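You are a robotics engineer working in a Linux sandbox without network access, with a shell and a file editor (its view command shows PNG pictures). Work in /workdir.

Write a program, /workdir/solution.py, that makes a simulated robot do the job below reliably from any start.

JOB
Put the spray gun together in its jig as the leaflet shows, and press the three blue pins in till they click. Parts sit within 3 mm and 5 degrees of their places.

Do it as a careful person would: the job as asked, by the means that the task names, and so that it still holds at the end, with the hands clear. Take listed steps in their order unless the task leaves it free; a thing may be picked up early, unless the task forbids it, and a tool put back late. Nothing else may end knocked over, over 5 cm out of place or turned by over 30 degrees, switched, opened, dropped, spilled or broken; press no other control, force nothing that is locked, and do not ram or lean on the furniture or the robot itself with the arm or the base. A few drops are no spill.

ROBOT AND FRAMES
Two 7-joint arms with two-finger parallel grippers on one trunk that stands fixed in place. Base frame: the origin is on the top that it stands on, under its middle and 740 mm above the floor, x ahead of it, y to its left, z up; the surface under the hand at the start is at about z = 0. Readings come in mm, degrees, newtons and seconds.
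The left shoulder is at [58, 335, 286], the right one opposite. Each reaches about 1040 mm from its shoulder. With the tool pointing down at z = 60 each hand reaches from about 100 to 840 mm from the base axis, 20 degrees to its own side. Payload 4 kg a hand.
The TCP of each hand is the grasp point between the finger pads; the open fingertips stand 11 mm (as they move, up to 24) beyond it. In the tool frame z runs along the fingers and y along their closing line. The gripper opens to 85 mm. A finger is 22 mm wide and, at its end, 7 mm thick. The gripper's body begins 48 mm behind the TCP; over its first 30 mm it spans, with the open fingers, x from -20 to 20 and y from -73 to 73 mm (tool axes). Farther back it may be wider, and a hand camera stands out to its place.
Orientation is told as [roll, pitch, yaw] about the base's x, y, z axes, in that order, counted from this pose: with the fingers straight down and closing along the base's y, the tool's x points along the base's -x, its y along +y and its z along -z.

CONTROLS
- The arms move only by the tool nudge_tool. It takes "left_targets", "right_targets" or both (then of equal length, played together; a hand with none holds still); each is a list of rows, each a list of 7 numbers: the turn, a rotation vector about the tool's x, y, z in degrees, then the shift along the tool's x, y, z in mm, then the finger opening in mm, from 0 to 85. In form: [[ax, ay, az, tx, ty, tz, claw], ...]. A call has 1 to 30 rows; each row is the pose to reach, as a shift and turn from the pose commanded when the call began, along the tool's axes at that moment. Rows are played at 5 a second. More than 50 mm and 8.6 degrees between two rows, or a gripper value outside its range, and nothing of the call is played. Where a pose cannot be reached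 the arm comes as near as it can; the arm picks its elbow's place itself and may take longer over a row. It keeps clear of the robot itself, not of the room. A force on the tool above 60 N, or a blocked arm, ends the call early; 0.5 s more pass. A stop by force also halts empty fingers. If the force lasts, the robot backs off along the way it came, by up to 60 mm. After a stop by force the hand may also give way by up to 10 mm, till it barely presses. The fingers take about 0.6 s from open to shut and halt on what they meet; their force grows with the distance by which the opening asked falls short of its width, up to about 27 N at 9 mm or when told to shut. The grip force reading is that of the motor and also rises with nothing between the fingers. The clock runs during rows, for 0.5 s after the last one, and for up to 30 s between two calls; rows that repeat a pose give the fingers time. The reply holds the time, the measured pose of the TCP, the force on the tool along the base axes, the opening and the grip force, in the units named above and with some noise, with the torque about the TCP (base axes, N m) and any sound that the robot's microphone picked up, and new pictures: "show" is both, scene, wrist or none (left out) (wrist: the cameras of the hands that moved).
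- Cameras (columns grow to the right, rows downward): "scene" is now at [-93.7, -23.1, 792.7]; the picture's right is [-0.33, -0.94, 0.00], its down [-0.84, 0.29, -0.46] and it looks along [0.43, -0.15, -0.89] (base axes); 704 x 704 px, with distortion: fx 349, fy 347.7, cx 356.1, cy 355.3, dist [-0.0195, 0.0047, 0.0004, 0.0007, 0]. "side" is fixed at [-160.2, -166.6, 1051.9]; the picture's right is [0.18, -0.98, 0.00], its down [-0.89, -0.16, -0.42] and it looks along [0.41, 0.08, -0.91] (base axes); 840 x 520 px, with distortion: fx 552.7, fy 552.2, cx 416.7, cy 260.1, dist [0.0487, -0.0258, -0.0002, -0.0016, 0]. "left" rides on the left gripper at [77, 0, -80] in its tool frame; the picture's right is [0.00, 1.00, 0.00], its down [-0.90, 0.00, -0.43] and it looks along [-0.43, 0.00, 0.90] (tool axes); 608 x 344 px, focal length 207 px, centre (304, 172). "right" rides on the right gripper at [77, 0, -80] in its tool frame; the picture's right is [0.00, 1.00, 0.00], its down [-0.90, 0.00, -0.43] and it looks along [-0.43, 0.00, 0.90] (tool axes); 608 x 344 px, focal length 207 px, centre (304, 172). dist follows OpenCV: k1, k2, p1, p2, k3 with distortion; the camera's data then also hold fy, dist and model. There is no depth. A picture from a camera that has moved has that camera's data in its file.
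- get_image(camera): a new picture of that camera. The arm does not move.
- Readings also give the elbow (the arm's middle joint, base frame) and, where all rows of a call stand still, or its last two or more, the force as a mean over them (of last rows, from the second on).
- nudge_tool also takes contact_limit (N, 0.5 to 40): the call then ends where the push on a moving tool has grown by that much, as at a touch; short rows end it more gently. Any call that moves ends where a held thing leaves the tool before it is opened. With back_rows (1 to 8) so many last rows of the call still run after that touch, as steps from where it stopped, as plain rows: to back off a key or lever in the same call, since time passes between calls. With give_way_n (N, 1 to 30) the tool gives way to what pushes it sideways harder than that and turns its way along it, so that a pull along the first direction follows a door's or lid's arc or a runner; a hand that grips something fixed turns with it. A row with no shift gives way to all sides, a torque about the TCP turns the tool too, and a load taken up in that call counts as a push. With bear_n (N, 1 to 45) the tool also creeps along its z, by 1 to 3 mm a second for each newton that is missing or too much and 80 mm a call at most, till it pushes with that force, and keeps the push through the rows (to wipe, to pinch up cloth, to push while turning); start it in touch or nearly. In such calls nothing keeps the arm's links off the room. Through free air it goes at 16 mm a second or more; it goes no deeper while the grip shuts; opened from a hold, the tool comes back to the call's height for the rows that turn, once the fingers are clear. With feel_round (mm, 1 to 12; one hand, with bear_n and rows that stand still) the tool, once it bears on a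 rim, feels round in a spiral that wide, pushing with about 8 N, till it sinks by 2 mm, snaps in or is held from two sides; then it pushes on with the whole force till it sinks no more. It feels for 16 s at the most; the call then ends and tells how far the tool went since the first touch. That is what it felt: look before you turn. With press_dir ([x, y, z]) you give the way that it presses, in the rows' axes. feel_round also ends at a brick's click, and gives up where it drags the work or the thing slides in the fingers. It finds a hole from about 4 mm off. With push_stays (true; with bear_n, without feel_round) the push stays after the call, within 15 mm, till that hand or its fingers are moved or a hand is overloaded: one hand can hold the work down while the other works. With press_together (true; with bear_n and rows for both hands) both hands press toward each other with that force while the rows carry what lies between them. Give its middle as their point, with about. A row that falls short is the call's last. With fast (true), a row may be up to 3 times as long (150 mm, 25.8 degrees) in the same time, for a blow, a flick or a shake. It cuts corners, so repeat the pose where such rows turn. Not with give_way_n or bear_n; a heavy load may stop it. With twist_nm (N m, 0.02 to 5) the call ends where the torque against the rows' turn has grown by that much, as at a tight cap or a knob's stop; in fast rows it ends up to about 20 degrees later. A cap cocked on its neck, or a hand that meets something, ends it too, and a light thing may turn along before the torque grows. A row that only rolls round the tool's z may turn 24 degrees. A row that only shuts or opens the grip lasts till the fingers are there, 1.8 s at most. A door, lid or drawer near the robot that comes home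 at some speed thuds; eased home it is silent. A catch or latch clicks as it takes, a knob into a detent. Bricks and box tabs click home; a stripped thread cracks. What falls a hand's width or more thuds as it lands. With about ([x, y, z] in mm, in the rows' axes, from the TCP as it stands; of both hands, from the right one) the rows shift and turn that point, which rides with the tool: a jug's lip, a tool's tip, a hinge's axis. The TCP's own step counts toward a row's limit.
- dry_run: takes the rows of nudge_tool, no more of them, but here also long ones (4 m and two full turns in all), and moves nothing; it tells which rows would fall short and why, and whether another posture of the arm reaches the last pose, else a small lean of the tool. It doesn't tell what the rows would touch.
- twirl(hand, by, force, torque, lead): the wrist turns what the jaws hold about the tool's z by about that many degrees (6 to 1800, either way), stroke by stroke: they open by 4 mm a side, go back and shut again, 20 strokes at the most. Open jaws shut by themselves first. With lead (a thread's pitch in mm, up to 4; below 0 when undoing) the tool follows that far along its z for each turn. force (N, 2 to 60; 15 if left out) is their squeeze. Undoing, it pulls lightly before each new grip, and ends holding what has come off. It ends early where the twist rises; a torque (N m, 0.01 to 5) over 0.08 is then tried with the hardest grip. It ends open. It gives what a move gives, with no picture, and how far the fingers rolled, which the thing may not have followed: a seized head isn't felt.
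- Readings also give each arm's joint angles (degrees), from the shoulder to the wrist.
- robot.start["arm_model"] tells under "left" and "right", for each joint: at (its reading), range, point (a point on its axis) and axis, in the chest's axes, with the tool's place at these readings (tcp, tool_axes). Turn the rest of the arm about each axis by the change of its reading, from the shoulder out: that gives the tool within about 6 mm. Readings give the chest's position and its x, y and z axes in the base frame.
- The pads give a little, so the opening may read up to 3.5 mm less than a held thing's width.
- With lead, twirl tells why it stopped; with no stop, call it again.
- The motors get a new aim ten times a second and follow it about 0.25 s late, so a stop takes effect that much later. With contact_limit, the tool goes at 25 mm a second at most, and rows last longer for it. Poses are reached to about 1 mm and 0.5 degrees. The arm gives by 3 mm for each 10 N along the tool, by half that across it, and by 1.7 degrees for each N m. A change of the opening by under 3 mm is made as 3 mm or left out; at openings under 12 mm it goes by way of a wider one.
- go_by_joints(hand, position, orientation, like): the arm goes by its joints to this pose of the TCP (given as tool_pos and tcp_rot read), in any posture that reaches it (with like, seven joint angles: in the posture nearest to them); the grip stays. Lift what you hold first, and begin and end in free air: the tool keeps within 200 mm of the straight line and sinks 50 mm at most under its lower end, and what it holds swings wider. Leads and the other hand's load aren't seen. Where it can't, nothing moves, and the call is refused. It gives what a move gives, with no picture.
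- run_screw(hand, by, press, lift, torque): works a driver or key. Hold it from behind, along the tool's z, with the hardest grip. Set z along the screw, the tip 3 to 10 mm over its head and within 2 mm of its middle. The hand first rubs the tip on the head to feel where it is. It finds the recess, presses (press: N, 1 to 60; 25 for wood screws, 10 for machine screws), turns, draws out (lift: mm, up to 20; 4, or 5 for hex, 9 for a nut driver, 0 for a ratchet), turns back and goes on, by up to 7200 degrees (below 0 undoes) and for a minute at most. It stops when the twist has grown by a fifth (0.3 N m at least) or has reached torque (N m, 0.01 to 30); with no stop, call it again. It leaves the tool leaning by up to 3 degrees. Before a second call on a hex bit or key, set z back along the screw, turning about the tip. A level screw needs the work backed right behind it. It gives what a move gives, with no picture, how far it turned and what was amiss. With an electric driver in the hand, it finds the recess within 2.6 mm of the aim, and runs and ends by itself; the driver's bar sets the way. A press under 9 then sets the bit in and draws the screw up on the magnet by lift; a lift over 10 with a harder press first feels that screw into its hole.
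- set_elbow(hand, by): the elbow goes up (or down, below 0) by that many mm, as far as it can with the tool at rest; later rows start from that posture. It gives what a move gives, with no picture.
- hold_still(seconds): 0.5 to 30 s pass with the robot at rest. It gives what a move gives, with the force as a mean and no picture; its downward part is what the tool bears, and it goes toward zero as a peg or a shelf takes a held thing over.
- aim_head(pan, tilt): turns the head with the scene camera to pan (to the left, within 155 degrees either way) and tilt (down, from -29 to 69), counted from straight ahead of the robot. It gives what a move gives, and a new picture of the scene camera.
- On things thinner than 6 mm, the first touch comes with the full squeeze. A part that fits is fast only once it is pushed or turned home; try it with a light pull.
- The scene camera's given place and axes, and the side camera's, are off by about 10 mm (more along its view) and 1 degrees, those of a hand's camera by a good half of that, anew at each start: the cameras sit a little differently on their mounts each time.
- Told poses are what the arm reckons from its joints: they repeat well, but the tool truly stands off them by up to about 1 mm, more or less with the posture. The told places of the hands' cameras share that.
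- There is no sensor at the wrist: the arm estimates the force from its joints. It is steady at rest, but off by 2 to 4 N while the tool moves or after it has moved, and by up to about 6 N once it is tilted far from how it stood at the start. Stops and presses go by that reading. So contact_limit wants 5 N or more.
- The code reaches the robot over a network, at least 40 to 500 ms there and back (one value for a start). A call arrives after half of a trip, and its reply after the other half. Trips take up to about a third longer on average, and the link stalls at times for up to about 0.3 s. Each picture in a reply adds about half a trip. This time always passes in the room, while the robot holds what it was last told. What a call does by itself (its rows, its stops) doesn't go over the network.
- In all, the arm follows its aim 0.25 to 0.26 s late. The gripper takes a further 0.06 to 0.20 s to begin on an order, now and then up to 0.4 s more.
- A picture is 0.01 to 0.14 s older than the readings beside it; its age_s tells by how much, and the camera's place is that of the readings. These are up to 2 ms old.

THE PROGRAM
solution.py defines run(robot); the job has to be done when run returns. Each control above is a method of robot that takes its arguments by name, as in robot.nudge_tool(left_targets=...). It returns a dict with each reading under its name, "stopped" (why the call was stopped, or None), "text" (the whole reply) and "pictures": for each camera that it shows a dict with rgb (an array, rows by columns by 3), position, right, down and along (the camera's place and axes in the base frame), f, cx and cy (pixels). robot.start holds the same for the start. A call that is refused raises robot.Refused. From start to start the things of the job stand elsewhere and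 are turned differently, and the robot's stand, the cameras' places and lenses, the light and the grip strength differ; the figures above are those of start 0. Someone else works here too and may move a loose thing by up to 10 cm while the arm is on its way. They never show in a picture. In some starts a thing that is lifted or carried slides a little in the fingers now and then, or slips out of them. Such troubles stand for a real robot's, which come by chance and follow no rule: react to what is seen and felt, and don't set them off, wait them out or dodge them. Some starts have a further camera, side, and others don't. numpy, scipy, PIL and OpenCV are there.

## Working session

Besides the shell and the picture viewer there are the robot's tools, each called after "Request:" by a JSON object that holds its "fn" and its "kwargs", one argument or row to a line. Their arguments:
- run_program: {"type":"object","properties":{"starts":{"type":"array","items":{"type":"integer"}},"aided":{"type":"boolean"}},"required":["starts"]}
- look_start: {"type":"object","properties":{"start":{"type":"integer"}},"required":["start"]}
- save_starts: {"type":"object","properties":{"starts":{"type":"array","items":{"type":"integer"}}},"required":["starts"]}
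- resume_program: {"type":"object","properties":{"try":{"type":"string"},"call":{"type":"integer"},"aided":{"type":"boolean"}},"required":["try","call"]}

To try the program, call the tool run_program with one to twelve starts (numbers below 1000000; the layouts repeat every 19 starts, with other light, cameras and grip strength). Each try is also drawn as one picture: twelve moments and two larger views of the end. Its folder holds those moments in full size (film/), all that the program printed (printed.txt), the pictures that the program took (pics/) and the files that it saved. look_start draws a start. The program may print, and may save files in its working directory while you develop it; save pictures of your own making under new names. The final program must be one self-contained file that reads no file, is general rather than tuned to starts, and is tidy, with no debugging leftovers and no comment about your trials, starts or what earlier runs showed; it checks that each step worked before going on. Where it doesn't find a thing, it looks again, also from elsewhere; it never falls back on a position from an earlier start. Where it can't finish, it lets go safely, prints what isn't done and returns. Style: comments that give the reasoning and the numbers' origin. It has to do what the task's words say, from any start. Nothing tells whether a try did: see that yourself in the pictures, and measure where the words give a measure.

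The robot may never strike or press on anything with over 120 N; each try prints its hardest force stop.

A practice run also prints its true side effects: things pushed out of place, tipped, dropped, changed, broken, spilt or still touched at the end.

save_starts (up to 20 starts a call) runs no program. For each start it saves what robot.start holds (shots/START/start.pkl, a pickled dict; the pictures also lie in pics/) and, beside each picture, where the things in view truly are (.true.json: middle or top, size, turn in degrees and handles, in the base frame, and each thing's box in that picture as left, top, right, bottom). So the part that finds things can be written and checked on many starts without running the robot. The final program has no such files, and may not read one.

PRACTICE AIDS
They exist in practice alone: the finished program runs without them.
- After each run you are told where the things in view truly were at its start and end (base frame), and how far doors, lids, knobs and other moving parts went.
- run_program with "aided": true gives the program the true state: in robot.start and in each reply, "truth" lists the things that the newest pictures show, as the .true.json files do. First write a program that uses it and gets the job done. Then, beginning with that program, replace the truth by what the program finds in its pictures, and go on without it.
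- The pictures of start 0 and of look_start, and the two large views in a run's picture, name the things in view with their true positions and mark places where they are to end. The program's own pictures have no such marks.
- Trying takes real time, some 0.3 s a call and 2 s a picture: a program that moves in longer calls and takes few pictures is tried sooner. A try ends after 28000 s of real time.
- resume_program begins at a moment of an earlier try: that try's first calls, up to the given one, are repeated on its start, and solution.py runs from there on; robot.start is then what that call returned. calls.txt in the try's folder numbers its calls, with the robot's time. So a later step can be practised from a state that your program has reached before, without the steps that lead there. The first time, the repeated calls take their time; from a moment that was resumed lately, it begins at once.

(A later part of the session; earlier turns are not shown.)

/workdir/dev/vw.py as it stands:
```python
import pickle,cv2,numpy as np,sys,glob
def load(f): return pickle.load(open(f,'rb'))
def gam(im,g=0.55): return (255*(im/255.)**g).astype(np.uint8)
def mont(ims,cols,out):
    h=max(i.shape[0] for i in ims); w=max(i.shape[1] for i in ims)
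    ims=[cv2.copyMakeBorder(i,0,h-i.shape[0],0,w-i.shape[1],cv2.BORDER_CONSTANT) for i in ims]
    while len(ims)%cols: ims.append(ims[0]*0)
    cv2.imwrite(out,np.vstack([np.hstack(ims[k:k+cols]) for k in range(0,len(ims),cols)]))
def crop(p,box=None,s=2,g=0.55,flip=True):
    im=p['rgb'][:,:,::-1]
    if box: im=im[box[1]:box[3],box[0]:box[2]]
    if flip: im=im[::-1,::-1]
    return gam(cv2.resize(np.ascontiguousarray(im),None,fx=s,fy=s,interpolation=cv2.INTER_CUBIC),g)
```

View /workdir/tmp/a.png

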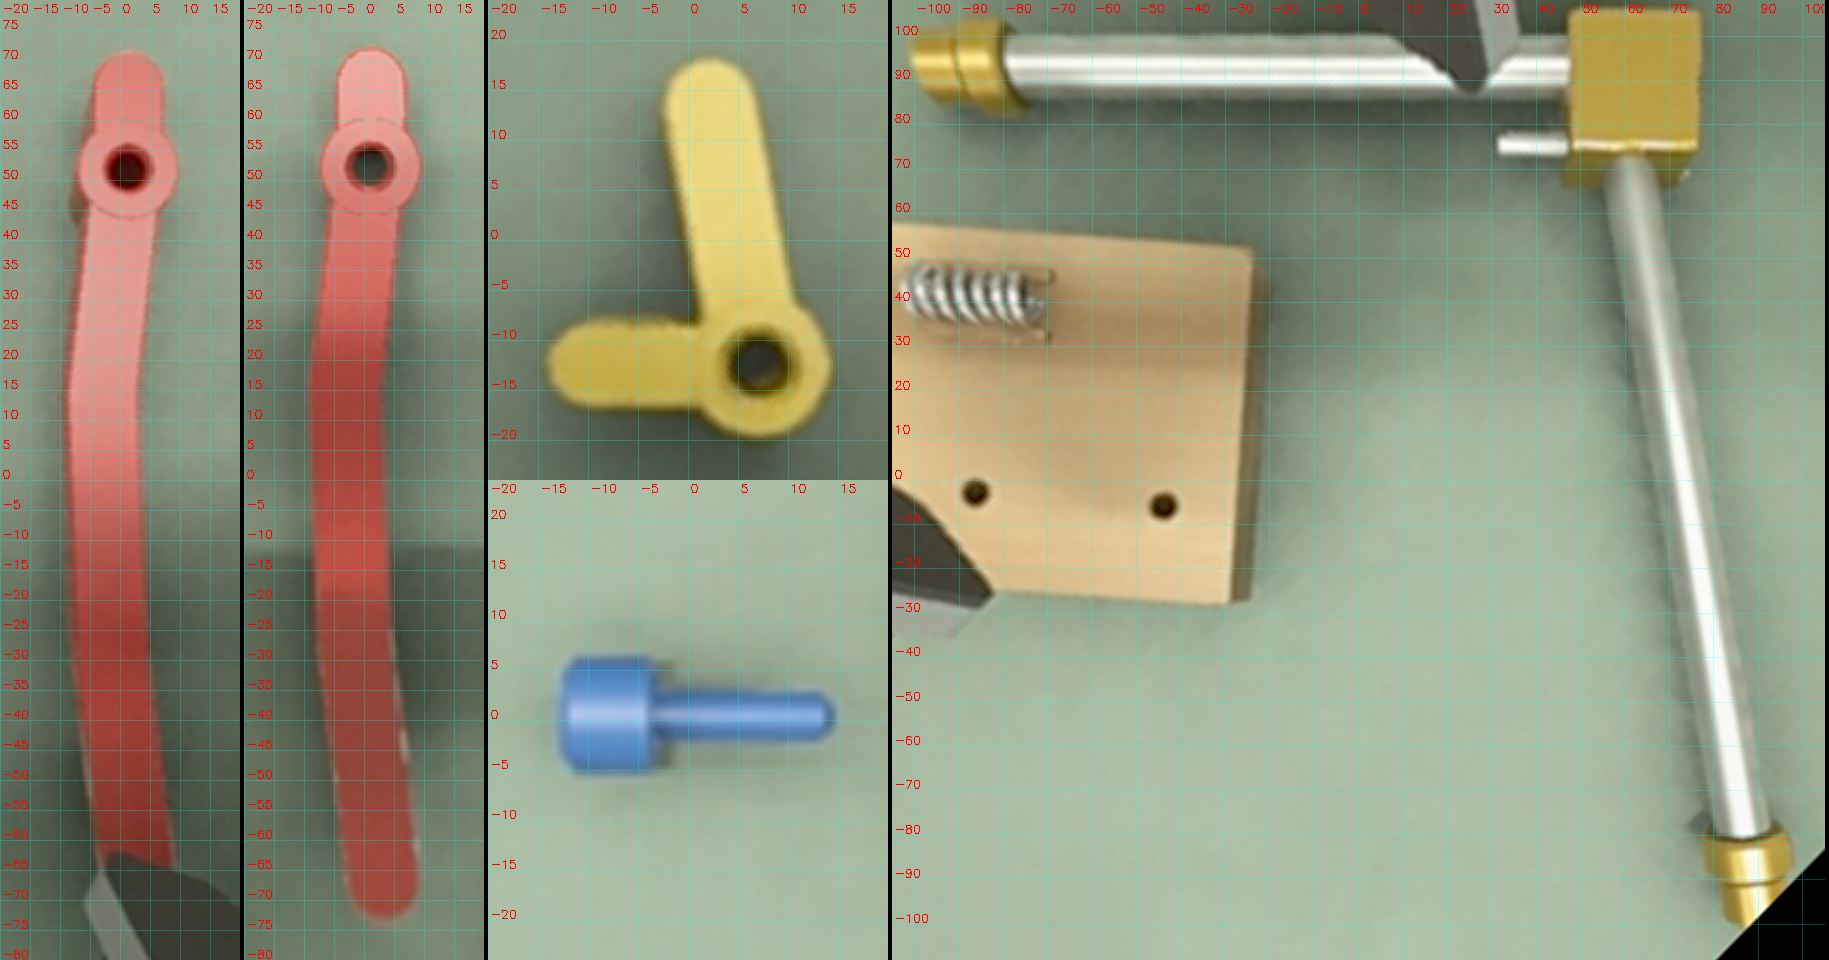

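View /workdir/tmp/b.png

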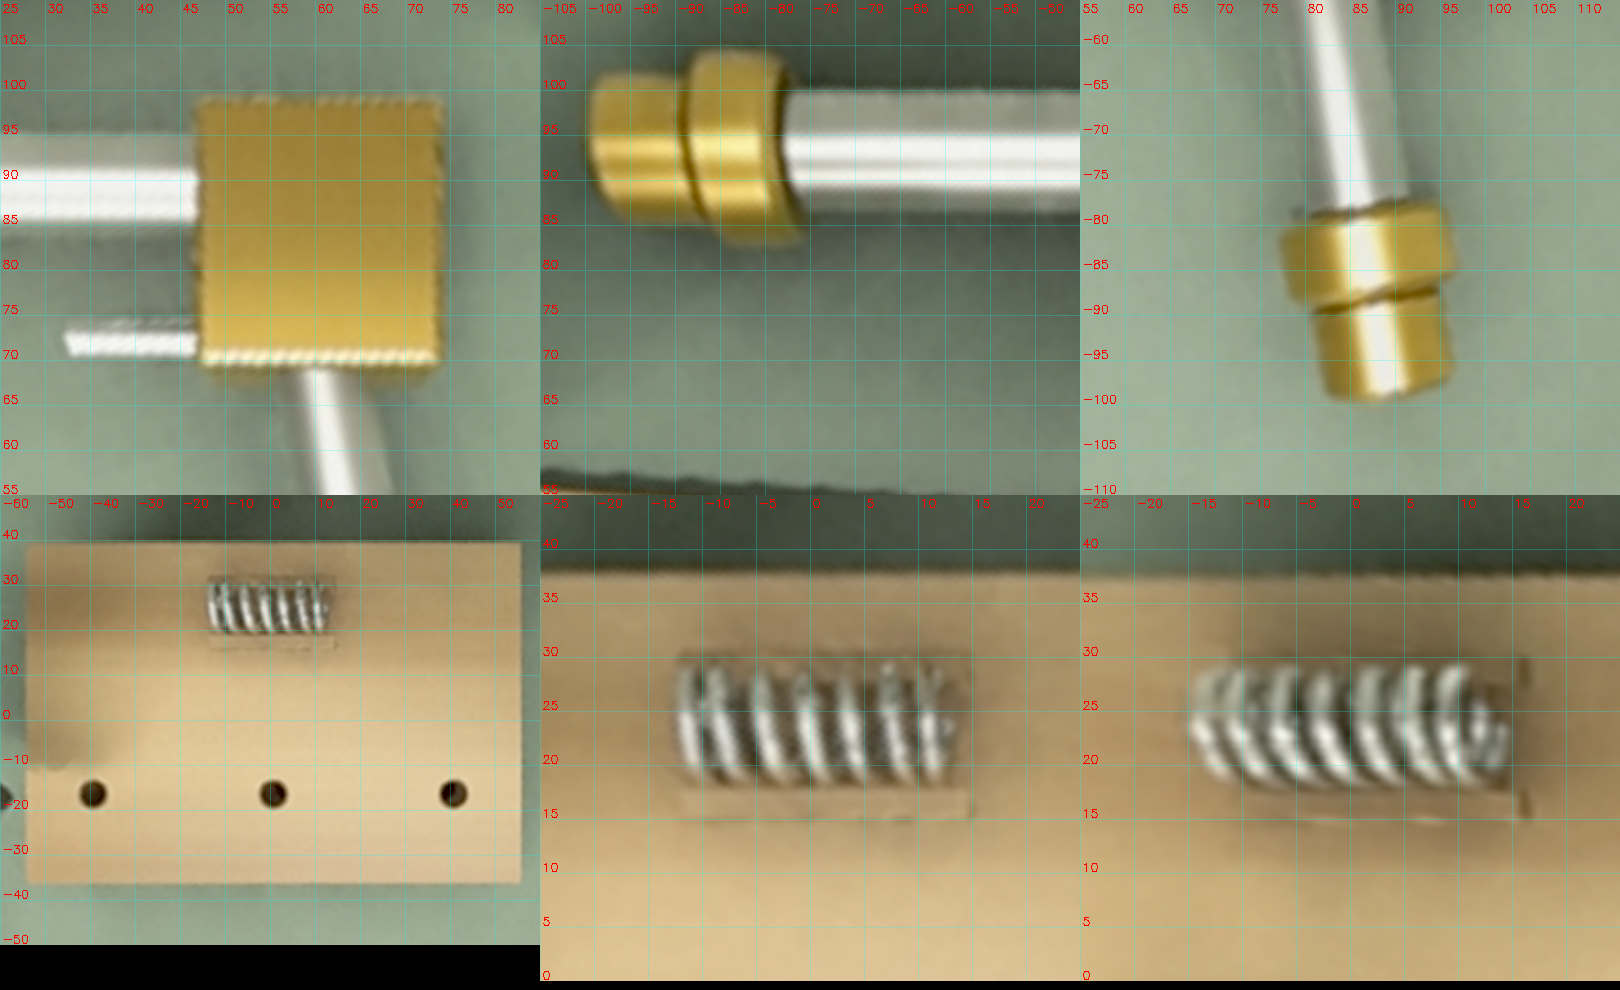

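```bash
cd /workdir; mkdir -p src; cat > src/a_head.py <<'EOF'
import cv2
import numpy as np
from scipy import ndimage
from scipy.spatial.transform import Rotation

# ----------------------------------------------------------------------------
# Frames.  A pose is a 4 x 4 matrix; lengths are mm and angles degrees.
# ----------------------------------------------------------------------------

UP = np.array([0.0, 0.0, 1.0])
DOWN = np.diag([-1.0, 1.0, -1.0, 1.0])  # the tool at roll, pitch, yaw = 0


def frame(shift=(0, 0, 0), turn=(0, 0, 0)):
    """The pose with this shift and this rotation vector."""
    pose = np.eye(4)
    pose[:3, :3] = cv2.Rodrigues(np.radians(np.array(turn, float)))[0]
    pose[:3, 3] = shift
    return pose


def flat(x, y, yaw=0.0, z=0.0):
    """A level pose."""
    return frame((x, y, z), (0, 0, yaw))


def inverse(pose):
    back = np.eye(4)
    back[:3, :3] = pose[:3, :3].T
    back[:3, 3] = -pose[:3, :3].T @ pose[:3, 3]
    return back


def carry(pose, points):
    """Points of the pose's frame, in the outer frame."""
    return np.asarray(points, float) @ pose[:3, :3].T + pose[:3, 3]


def shifted(pose, by):
    """The pose moved along the outer frame's axes."""
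    return frame(by) @ pose


def turn_of(pose):
    return Rotation.from_matrix(pose[:3, :3]).as_rotvec(degrees=True)


def yaw_of(pose):
    return float(np.degrees(np.arctan2(pose[1, 0], pose[0, 0])))


def apart(a, b):
    """The distance and the angle between two poses."""
    step = inverse(a) @ b
    return float(np.linalg.norm(step[:3, 3])), float(np.linalg.norm(turn_of(step)))


def unit(v):
    return v / np.maximum(np.linalg.norm(v, axis=-1, keepdims=True), 1e-9)


EOF
cat > src/b_vision.py <<'EOF'
# ----------------------------------------------------------------------------
# Pictures, and the fit of a known shape to the edges in them.
# ----------------------------------------------------------------------------


class View:
    """A picture with its camera; mount corrects the camera's told place."""

    def __init__(self, picture, mount=np.eye(4)):
        self.rgb = np.ascontiguousarray(picture["rgb"][..., :3], dtype=np.float32)
        self.size = np.array(self.rgb.shape[1::-1])
        told = np.eye(4)
        axes = np.array([picture["right"], picture["down"], picture["along"]], float).T
        told[:3, :3] = Rotation.from_matrix(axes).as_matrix()
        told[:3, 3] = picture["position"]
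        self.pose = told @ mount
        self.f = np.array([picture["f"], picture.get("fy") or picture["f"]], float)
        # The told centre counts from the picture's corner, OpenCV from a pixel's middle.
        self.centre = np.array([picture["cx"], picture["cy"]], float) - 0.5
        self.dist = picture.get("dist")
        self.hidden = np.zeros(self.rgb.shape[:2], np.uint8)

    def project(self, points):
        local = (points - self.pose[:3, 3]) @ self.pose[:3, :3]
        p = local[..., :2] / np.maximum(local[..., 2:], 1.0)
        if self.dist is not None:
            k1, k2, p1, p2, k3 = self.dist
            p = np.clip(p, -1.6, 1.6)  # outside the picture the polynomial folds back
            x, y = p[..., 0], p[..., 1]
            r2 = x * x + y * y
            k = 1 + r2 * (k1 + r2 * (k2 + r2 * k3))
            p = np.stack([x * k + 2 * p1 * x * y + p2 * (r2 + 2 * x * x),
                          y * k + 2 * p2 * x * y + p1 * (r2 + 2 * y * y)], -1)
        return np.clip(p * self.f + self.centre, -2e4, 2e4)

    def inside(self, pixels, margin=3):
        return ((pixels > margin) & (pixels < self.size - 1 - margin)).all(-1)

    def mask(self, shape, pose):
        """The pixels that the shape covers."""
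        covered = np.zeros(self.rgb.shape[:2], np.uint8)
        for piece in shape.pieces:
            corners = np.int32(np.round(self.project(carry(pose, piece)) * 16))
            cv2.fillConvexPoly(covered, cv2.convexHull(corners), 1, shift=4)
        for rings in shape.faces:
            rings = [np.int32(np.round(self.project(carry(pose, r)) * 16)) for r in rings]
            cv2.fillPoly(covered, rings, 1, shift=4)
        return covered


def sample(image, pixels, how=cv2.INTER_LINEAR):
    """The image at an array of pixel places."""
    grid = np.float32(pixels).reshape(len(pixels), -1, 2)
    if not grid.size:
        return np.zeros(pixels.shape[:-1] + image.shape[2:], image.dtype)
    values = cv2.remap(image, grid, None, how, borderMode=cv2.BORDER_REPLICATE)
    return values.reshape(pixels.shape[:-1] + image.shape[2:])


def outline(view, shape, pose, spacing=2.5):
    """Points of the shape on its silhouette, with the outward normals in the picture."""
    points, normals = [], []
    for piece in shape.pieces:
        pixels = view.project(carry(pose, piece))
        hull = cv2.convexHull(np.float32(pixels), returnPoints=False).ravel()
        after = np.roll(hull, -1)
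        sides = pixels[after] - pixels[hull]
        lengths = np.linalg.norm(sides, axis=1)
        ends = np.cumsum(lengths)
        along = np.arange(spacing / 2, min(ends[-1], 3000), spacing)
        k = np.searchsorted(ends, along)
        share = (1 - (ends[k] - along) / lengths[k])[:, None]
        points.append(piece[hull[k]] * (1 - share) + piece[after[k]] * share)
        normals.append(unit(sides[k])[:, ::-1] * [1, -1])
    points, normals = np.vstack(points), np.vstack(normals)
    pixels = view.project(carry(pose, points))
    # What counts is an edge with the shape on one side only, for 3 px each way.
    own = view.mask(shape, pose)
    keep = view.inside(pixels)
    for step, wanted in ((1.6, 0), (3.0, 0), (-1.2, 1)):
        keep &= sample(own, pixels + step * normals, cv2.INTER_NEAREST) == wanted
    return points[keep], normals[keep]


def find_edges(view, tint, pixels, normals, reach):
    """The strongest step along each normal, to a tenth of a pixel, and its height.

    The step is a fall of rgb @ tint going outward, or with no tint any change of colour.
    """
    steps = np.arange(-reach - 1.5, reach + 1.6, 0.5)
    line = pixels[:, None] + steps[:, None] * normals[:, None]
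    beside = (normals[:, ::-1] * [1, -1])[:, None]
    rgb = sum(sample(view.rgb, line + k * beside, cv2.INTER_CUBIC) for k in (-1, 0, 1)) / 3
    fall = (rgb[:, :-4] + rgb[:, 1:-3] - rgb[:, 3:-1] - rgb[:, 4:]) / 2
    fall = np.linalg.norm(fall, axis=2) if tint is None else fall @ tint
    best = np.argmax(fall[:, 1:-1], axis=1) + 1
    a, b, c = (fall[np.arange(len(best)), best + k] for k in (-1, 0, 1))
    vertex = np.clip(0.5 * (a - c) / np.minimum(a - 2 * b + c, -1e-6), -1, 1)
    offset = steps[2:-2][best] + 0.5 * vertex
    return pixels + offset[:, None] * normals, np.where((b >= a) & (b >= c), b, 0)


def fit(targets, sigma, reaches=(6, 4, 2.5, 2, 2)):
    """Least-squares fit of shapes to the edges of their pictures.

    A target is (view, shape, place, hidden): place(x) is the shape's pose for the
    unknowns x, which start at zero and stray by about sigma; hidden masks pixels
    that must not be used.  Returns x and, for each target, the number of silhouette
    points in sight and the share of them that lie within a pixel of an edge.
    """
    sigma = np.array(sigma, float)
    x = np.zeros(len(sigma))
    for reach in reaches:
        matches = []
        for view, shape, place, hidden in targets:
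            pose = place(x)
            points, normals = outline(view, shape, pose)
            pixels = view.project(carry(pose, points))
            free = sample(hidden, pixels, cv2.INTER_NEAREST) == 0
            points, normals, pixels = points[free], normals[free], pixels[free]
            edges, height = find_edges(view, shape.tint(view), pixels, normals, reach)
            good = height > shape.least_step
            matches.append((points[good], normals[good], edges[good], len(points)))

        def misses(x):
            return [((view.project(carry(place(x), points)) - edges) * normals).sum(1)
                    for (view, _, place, _), (points, normals, edges, _) in zip(targets, matches)]

        now = np.concatenate(misses(x))
        slope = np.stack([(np.concatenate(misses(x + 0.01 * e)) - now) / 0.01
                          for e in np.eye(len(x))], 1)
        step = np.zeros(len(x))
        for scale in reach * np.array([1, 0.5, 0.3, 0.2, 0.2]):
            # Neighbouring points share their errors, so each counts as 0.6 px unsure.
            weight = 1 / (1 + ((now + slope @ step) / scale) ** 2) ** 2 / 0.6 ** 2
            normal = slope.T @ (slope * weight[:, None]) + np.diag(sigma ** -2)
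            step = -np.linalg.solve(normal, slope.T @ (weight * now) + x / sigma ** 2)
        x = x + step
    counts = [match[3] for match in matches]
    shares = [float((np.abs(m) < 1).sum() / max(n, 1)) for m, n in zip(misses(x), counts)]
    return x, counts, shares


EOF
cat > dev/shapes0.py <<'EOF'
class Shape:
    def __init__(s,pieces,tint,faces=(),least_step=8):
        s.pieces=pieces; s.faces=faces; s._t=None if tint is None else np.float32(tint); s.least_step=least_step
    def tint(s,view): return s._t
def lift(xy,z): return np.c_[xy,np.full(len(xy),z)]
def circle(x,y,r,n=24):
    a=np.arange(n)*2*np.pi/n; return np.c_[x+r*np.cos(a),y+r*np.sin(a)]
def prism(xy,z0,z1): return np.vstack([lift(xy,z0),lift(xy,z1)])
def bar(a,b,r,z0,z1): return prism(np.vstack([circle(*a,r),circle(*b,r)]),z0,z1)
def box(x0,x1,y0,y1,z0,z1): return np.array([(x,y,z) for x in(x0,x1) for y in(y0,y1) for z in(z0,z1)],float)
def rod(start,heading,profile):
    ring=circle(0,0,1); P=np.vstack([np.c_[np.full(24,s),ring*r] for s,r in profile])
    return carry(flat(start[0],start[1],heading,start[2]),P)
def bevel(x0,x1,y0,y1,z0,z1,c): return np.vstack([box(x0+c,x1-c,y0+c,y1-c,z0,z1),box(x0,x1,y0+c,y1-c,z0+c,z1-c),box(x0+c,x1-c,y0,y1,z0+c,z1-c)])
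def draw(view,items,s=4,pad=12,g=.6):
    pts=[view.project(carry(p,outline(view,sh,p,1.5)[0])) for sh,p in items]; A=np.vstack(pts)
    if not len(A): return np.zeros((10,10,3),np.uint8)
    lo=np.maximum(A.min(0)-pad,0).astype(int); hi=np.minimum(A.max(0)+pad,view.size).astype(int)
    im=gam(cv2.resize(np.uint8(view.rgb[lo[1]:hi[1],lo[0]:hi[0],::-1]),None,fx=s,fy=s,interpolation=cv2.INTER_CUBIC),g)
    for P,c in zip(pts,[(255,0,255),(0,255,255),(255,255,0),(0,255,0),(0,0,255)]*3):
        for u in (P-lo+.5)*s-.5: cv2.circle(im,(int(round(u[0])),int(round(u[1]))),1 if s>2.5 else 0,c,-1)
    return im
EOF
cat > dev/fitparts.py <<'EOF'
import sys,glob; sys.path.insert(0,'dev')
from vw import *
for f in('src/a_head.py','src/b_vision.py','dev/shapes0.py'): exec(open(f).read())
np.set_printoptions(suppress=True,linewidth=200,precision=2)
b=load('tmp/bundle.pkl'); M=frame(b['mean'][:3],b['mean'][3:])
def shapefit(files,make,g0,pose0,tint,sig=None,per=(.3,.3,.3,.05,.05,.05),reaches=(4,3,2,1.5,1.5),hide=None,least=8,poses=None):
    views=[View(load(f),M) for f in files]; ng=len(g0); g0=np.array(g0,float)
    x=np.zeros(ng+3+6*len(views)); S=np.r_[np.full(ng,2.) if sig is None else sig,(3,3,3) if poses is None else (1e-3,)*3,np.tile(per,len(views))]
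    def pose(x,k): return (pose0 if poses is None else poses[k])@flat(*x[ng:ng+3])@frame(x[ng+3+6*k:][:3],x[ng+3+6*k:][3:6])
    for reach in reaches:
        sh=Shape(make(g0+x[:ng]),tint); V0=np.vstack(sh.pieces); H=np.diag(S**-2.); rhs=x/S**2; allr=[]
        dV=[(np.vstack(make(g0+x[:ng]+.01*e))-V0)/.01 for e in np.eye(ng)]
        for k,v in enumerate(views):
            # carry the shape derivatives along as extra "coordinates"
            P,n=outline(v,sh,pose(x,k),1.5); D=[]
            for e in np.eye(ng):
                sh2=Shape(make(g0+x[:ng]+.02*e),tint); D.append(sh2)
            p=v.project(carry(pose(x,k),P))
            ok=np.ones(len(P),bool) if hide is None else hide(v,P,p)
            P,n,p=P[ok],n[ok],p[ok]
            q,h=find_edges(v,sh.tint(v),p,n,reach); ok=h>least; P,n,p,q=P[ok],n[ok],p[ok],q[ok]
            r=((p-q)*n).sum(1); J=np.zeros((len(P),len(x)))
            def sd(s):
                out=[]
                for pc in s.pieces:
                    hull=cv2.convexHull(np.float32(v.project(carry(pose(x,k),pc))))[:,0].astype(float)
                    e=np.roll(hull,-1,0)-hull; good=np.linalg.norm(e,axis=1)>1e-2; nn=unit(e[good])[:,::-1]*[1,-1]
                    out.append(((p[:,None]-hull[good])*nn).sum(2).max(1))
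                return np.min(out,0)
            s0=sd(sh)
            for j in range(ng): J[:,j]=-(sd(D[j])-s0)/.02
            for j in list(range(ng,ng+3))+list(range(ng+3+6*k,ng+9+6*k)):
                e=np.zeros(len(x)); e[j]=.01; J[:,j]=((v.project(carry(pose(x+e,k),P))-p)*n).sum(1)/.01
            w=1/(1+(r/(reach*.35))**2)**2/.3**2; H+=J.T@(J*w[:,None]); rhs=rhs+J.T@(w*r); allr.append(r)
        x=x-np.linalg.solve(H,rhs)
    print('g',g0+x[:ng],'pose',x[ng:ng+3],'med',np.median(abs(np.concatenate(allr))).round(3),len(np.concatenate(allr)))
    sh=Shape(make(g0+x[:ng]),tint)
    return [draw(v,[(sh,pose(x,k))]) for k,v in enumerate(views)]
D3='runs/003_start0/';D5='runs/005_start0/'
if __name__=='__main__':
    def catch(g): return [prism(circle(0,0,g[0]),0,g[6]),bar((0,0),(g[1],g[2]),g[3],0,g[6]),bar((0,0),(g[4],0),g[5],0,g[6])]
    ims=shapefit(sorted(glob.glob(D3+'catch_*')),catch,[7,-5,26,4.6,-16.5,4.5,19],flat(162,-141,101)@flat(7,-12.5),(1,0,-1))
    def trig(g):
        pts=[(0,0),(g[2],g[3]),(g[4],g[5]),(g[6],g[7])]
        return [prism(circle(0,0,g[0]),0,19),bar((0,0),(0,g[8]),g[9],0,19)]+[bar(a,b,g[1],0,19) for a,b in zip(pts,pts[1:])]
    im2=shapefit(sorted(glob.glob(D5+'trig*')),trig,[8.2,6,-4,-38,-2.7,-80,1.5,-119,14,6],flat(322,221,88)@flat(1,52),(1,-1,0),least=25)
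    def pin(g): return [rod((0,0,6),0,[(0,g[0]-g[1]),(g[1],g[0]),(g[2],g[0])]),rod((0,0,6),0,[(5,g[3]),(g[4]-g[5],g[3]),(g[4],g[6])])]
    ims+=shapefit(sorted(glob.glob(D5+'pin_*')),pin,[6,1.2,9.5,2.6,27.3,1.8,1.2],flat(326,29,-3)@flat(-13,.5),(-1,0,1))
    def blk(g): return [box(-g[0],g[0],-g[1],g[1],0,g[2])]
    shapefit(sorted(glob.glob(D5+'spring_*')),blk,[55,38,20],flat(485,134,-95)@flat(0,1.5),(1,-.75,0))
    def valve(g):
        return [bevel(-g[0],g[0],-g[1],g[1],-9.5,9.5,1.)]+[rod((x,y,0),h,pr) for x,y,h in((g[2],g[3],180),(g[4],g[5],g[6])) for pr in([(0,g[7]-1),(1,g[7]),(g[8]-1,g[7]),(g[8],g[7]-1)],[(g[8],g[9]),(g[10]-1,g[9]),(g[10],g[9]-1)])]
    im3=shapefit(sorted(glob.glob(D5+'v*_0*')),valve,[13.5,14.5,-139,8.5,25,-163.5,-80,9.5,9.5,7.5,19.5],flat(471,55,-91,9.5)@flat(60.5,84.5),(1,0,-1),sig=[1,1,2,.01,2,2,2,1,1,1,1],least=20)
    mont(ims,6,'tmp/a.png')
EOF
python3 dev/fitparts.py
```

```text
g [  7.29  -4.58  26.01   4.68 -16.82   4.13  17.59] pose [ 0.41 -0.21  0.55] med 0.134 523
g [   8.52    5.9    -4.01  -37.37   -2.25  -81.38    2.66 -119.23   13.95    5.93] pose [ 0.23  0.01 -0.33] med 0.144 2307
g [ 5.68  1.42  8.85  2.38 26.71  1.69  1.44] pose [ 0.24  0.23 -0.38] med 0.092 512
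g [54.75 37.74 20.68] pose [ 0.74 -0.29  0.02] med 0.06 1793
g [  13.7    14.89 -137.91    8.5    25.77 -164.35  -80.16    9.33    8.38    7.12   19.37] pose [-0.15  0.25  0.13] med 0.138 1494
```

View /workdir/tmp/a.png

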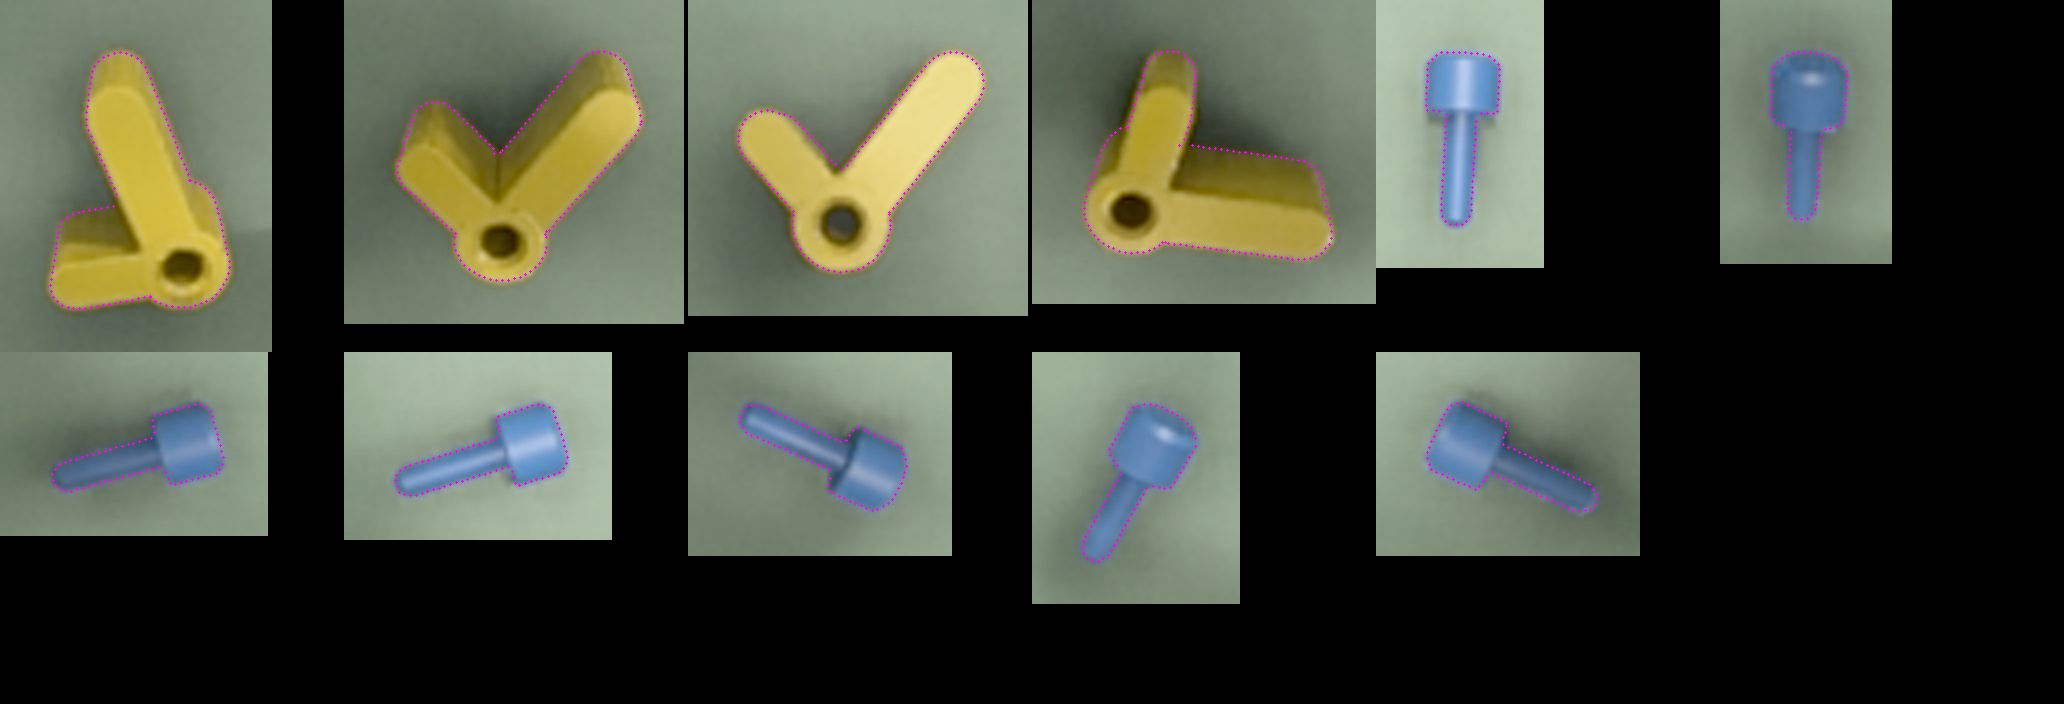

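```bash
cd /workdir; cat > dev/fit2.py <<'EOF'
import sys; sys.path.insert(0,'dev')
from fitparts import *
def X(l1,l2):
    (a,b),(c,d)=np.array(l1,float),np.array(l2,float); t=np.linalg.solve(np.c_[b-a,c-d],c-a)[0]; return a+t*(b-a)
Ls=[((-92.7,68),(-92.5,49)),((-90.07,47.33),(-64,45.2)),((-60.8,42.95),(-53.38,33.98)),((-51.49,30.02),(-34.63,-64.95)),((-32.88,-68.91),(-17.53,-89.03)),((0,-91.53),(10,-91.53)),((73.01,-87.04),(92,-83)),((94.38,-78.78),(71,32.08)),((72.21,40.96),(74.71,71.97)),((73.54,76.52),(61.35,88.83)),((55.99,91.12),(-90.02,89.02))]
OUT=np.array([X(Ls[i-1],Ls[i]) for i in range(len(Ls))]); print(OUT.round(1).tolist())
Ws=[((0,28.3),(10,28.3)),((28.26,21.25),(44.69,-58.66)),((0,-67.6),(10,-67.6)),((-23.58,-60),(-37.91,21.07))]
WIN=np.array([X(Ws[i-1],Ws[i]) for i in range(4)]); print(WIN.round(1).tolist())
def inset(P,d):
    e=unit(np.roll(P,-1,0)-P); n=np.c_[-e[:,1],e[:,0]]; m=n+np.roll(n,1,0); return P+d*m/(m*n).sum(1)[:,None]
def slab(polys,profile,tint):
    rings=[[lift(inset(P,d),z) for P in polys] for d,z in profile]
    pieces=[np.array([r[j][i] for r in rings for i in(k-1,k)]) for j,P in enumerate(polys) for k in range(len(P))]
    return Shape(pieces,tint,rings)
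if __name__=='__main__':
    none=np.zeros((344,608),np.uint8)
    fs=sorted(glob.glob(D3+'cover_*')); cov=slab([OUT,WIN],[(0,0),(0,11.5),(2.5,14)],(1,-1.5,1)); cov.least_step=6
    poses=[];ims=[]
    for f in fs:
        v=View(load(f),M); pl=lambda x:flat(264,-448,7)@frame(x[:3],x[3:])
        x,n,sh=fit([(v,cov,pl,none)],[3,3,.5,.15,.15,2]); print(x,n,sh); poses.append(pl(x)); ims.append(draw(v,[(cov,pl(x))],2.5))
    per=(.05,.05,.05,.01,.01,.01)
    for c in((1.5,43),(35,-79)): shapefit(fs,lambda g:[lift(circle(*g),14)],[*c,3.2],None,(-1,-1,-1),per=per,poses=poses,least=40,reaches=(2,2,1.5))
    for c in((-73,59),(63,63.5),(79,-67)): shapefit(fs,lambda g:[lift(circle(*g),14)],[*c,6.5],None,None,per=per,poses=poses,least=10,reaches=(1.5,1.5,1.5))
    shapefit(fs,lambda g:[box(*g,14.1,14.2)],[-50,21,65,81.5],None,(1,1,1),per=per,poses=poses,least=100)
    fs=sorted(b['corr']); G=flat(*b['O'][:2],b['yaw']); poses=[]
    for f in fs:
        k=b['corr'][f]; v=View(load(f),M); v2=View(load(f),frame(k[:3],k[3:])); poses.append(v.pose@inverse(v2.pose)@G)
    for c in((-73,58),(63,63),(79,-67)): shapefit(fs,lambda g:[lift(circle(*g),20.4)],[*c,3],None,(-1,-1,-1),per=per,poses=poses,least=40,reaches=(2,2,1.5))
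    for c in((1.2,42.7),(35,-79)): im=shapefit(fs,lambda g:[np.vstack([lift(circle(g[0],g[1],g[2]),g[3]),lift(circle(g[0],g[1],g[4]),34)])],[*c,2.7,30,1.5],None,(1,1,1),per=per,poses=poses,least=60,reaches=(2,2,1.5))
    mont(ims[:4],4,'tmp/a.png')
    # pads
    for gap,tip in((85,11),(60,18),(40,21.5),(20,23.5),(10,24),(0,24)):
        fs=[D3+f'fing_{gap}.pkl'] if gap<85 else sorted(glob.glob(D5+'pin_*')+glob.glob(D5+'trig*')+glob.glob(D3+'catch*'))
        poses=[]
        for f in fs:
            v=View(load(f)); s=load(f)['state']; T=frame(s['right_tool_pos']); T[:3,:3]=Rotation.from_euler('xyz',s['right_tcp_rot'],degrees=True).as_matrix()@DOWN[:3,:3]; poses.append(T)
        if gap==85: print('cam in tool',inverse(T)@v.pose)
        def pads(g): return [box(g[0]-g[1],g[0]+g[1],g[2]+s*g[3],g[2]+s*(g[3]+g[4]),g[5]-37.5,g[5]) for s in(1,-1)]
        im=shapefit(fs,pads,[0,11,0,gap/2,7,tip],None,None,sig=[1,.01,1,.5,1,1] if gap==85 else [.01,.01,.3,.3,.3,2],per=per,poses=poses,least=15,hide=lambda v,P,p:P[:,2]>tip-(20 if gap==85 else 8),reaches=(3,2,2,1.5))
        if gap==85: mont(im[:4],2,'tmp/b.png')
EOF
python3 dev/fit2.py
```

```text
[[-92.9, 89.0], [-92.5, 47.5], [-62.6, 45.1], [-51.9, 32.2], [-34.2, -67.1], [-15.6, -91.5], [51.9, -91.5], [95.1, -82.3], [71.4, 30.4], [75.0, 75.1], [59.0, 91.2]]
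[[-39.2, 28.3], [26.8, 28.3], [46.5, -67.6], [-22.2, -67.6]]
[ 1.11  0.38 -1.19 -0.    0.03 -0.29] [442] [0.3506787330316742]
[ 0.49  0.1  -0.8  -0.06  0.05 -0.5 ] [435] [0.30344827586206896]
[ 0.08 -0.49 -1.02  0.04  0.06 -0.42] [433] [0.3810623556581986]
[ 0.45  0.75 -2.26 -0.03  0.12 -0.24] [436] [0.43119266055045874]
[ 1.48  1.49 -1.61  0.05  0.39 -0.18] [433] [0.4226327944572748]
g [ 1.15 42.69  3.38] pose [-0. -0.  0.] med 0.283 75
g [ 35.66 -79.51   2.91] pose [ 0. -0. -0.] med 0.346 37
g [-73.36  58.7    6.93] pose [-0. -0.  0.] med 0.609 140
g [63.89 64.12  6.73] pose [ 0.  0. -0.] med 0.166 115
g [ 79.55 -67.37   6.64] pose [ 0. -0. -0.] med 0.468 133
g [-50.71  20.55  64.66  81.28] pose [-0. -0.  0.] med 0.102 679Traceback (most recent call last):
  File "/workdir/dev/fit2.py", line 29, in <module>
    for c in((-73,58),(63,63),(79,-67)): shapefit(fs,lambda g:[lift(circle(*g),20.4)],[*c,3],None,(-1,-1,-1),per=per,poses=poses,least=40,reaches=(2,2,1.5))
                                         ~~~~~~~~^^^^^^^^^^^^^^^^^^^^^^^^^^^^^^^^^^^^^^^^^^^^^^^^^^^^^^^^^^^^^^^^^^^^^^^^^^^^^^^^^^^^^^^^^^^^^^^^^^^^^^^^^^^
  File "/workdir/dev/fitparts.py", line 21, in shapefit
    q,h=find_edges(v,sh.tint(v),p,n,reach); ok=h>least; P,n,p,q=P[ok],n[ok],p[ok],q[ok]
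        ~~~~~~~~~~^^^^^^^^^^^^^^^^^^^^^^^^
  File "<string>", line 93, in find_edges
  File "<string>", line 93, in <genexpr>
  File "<string>", line 53, in sample
ValueError: cannot reshape array of size 0 into shape (0,newaxis,2)
```

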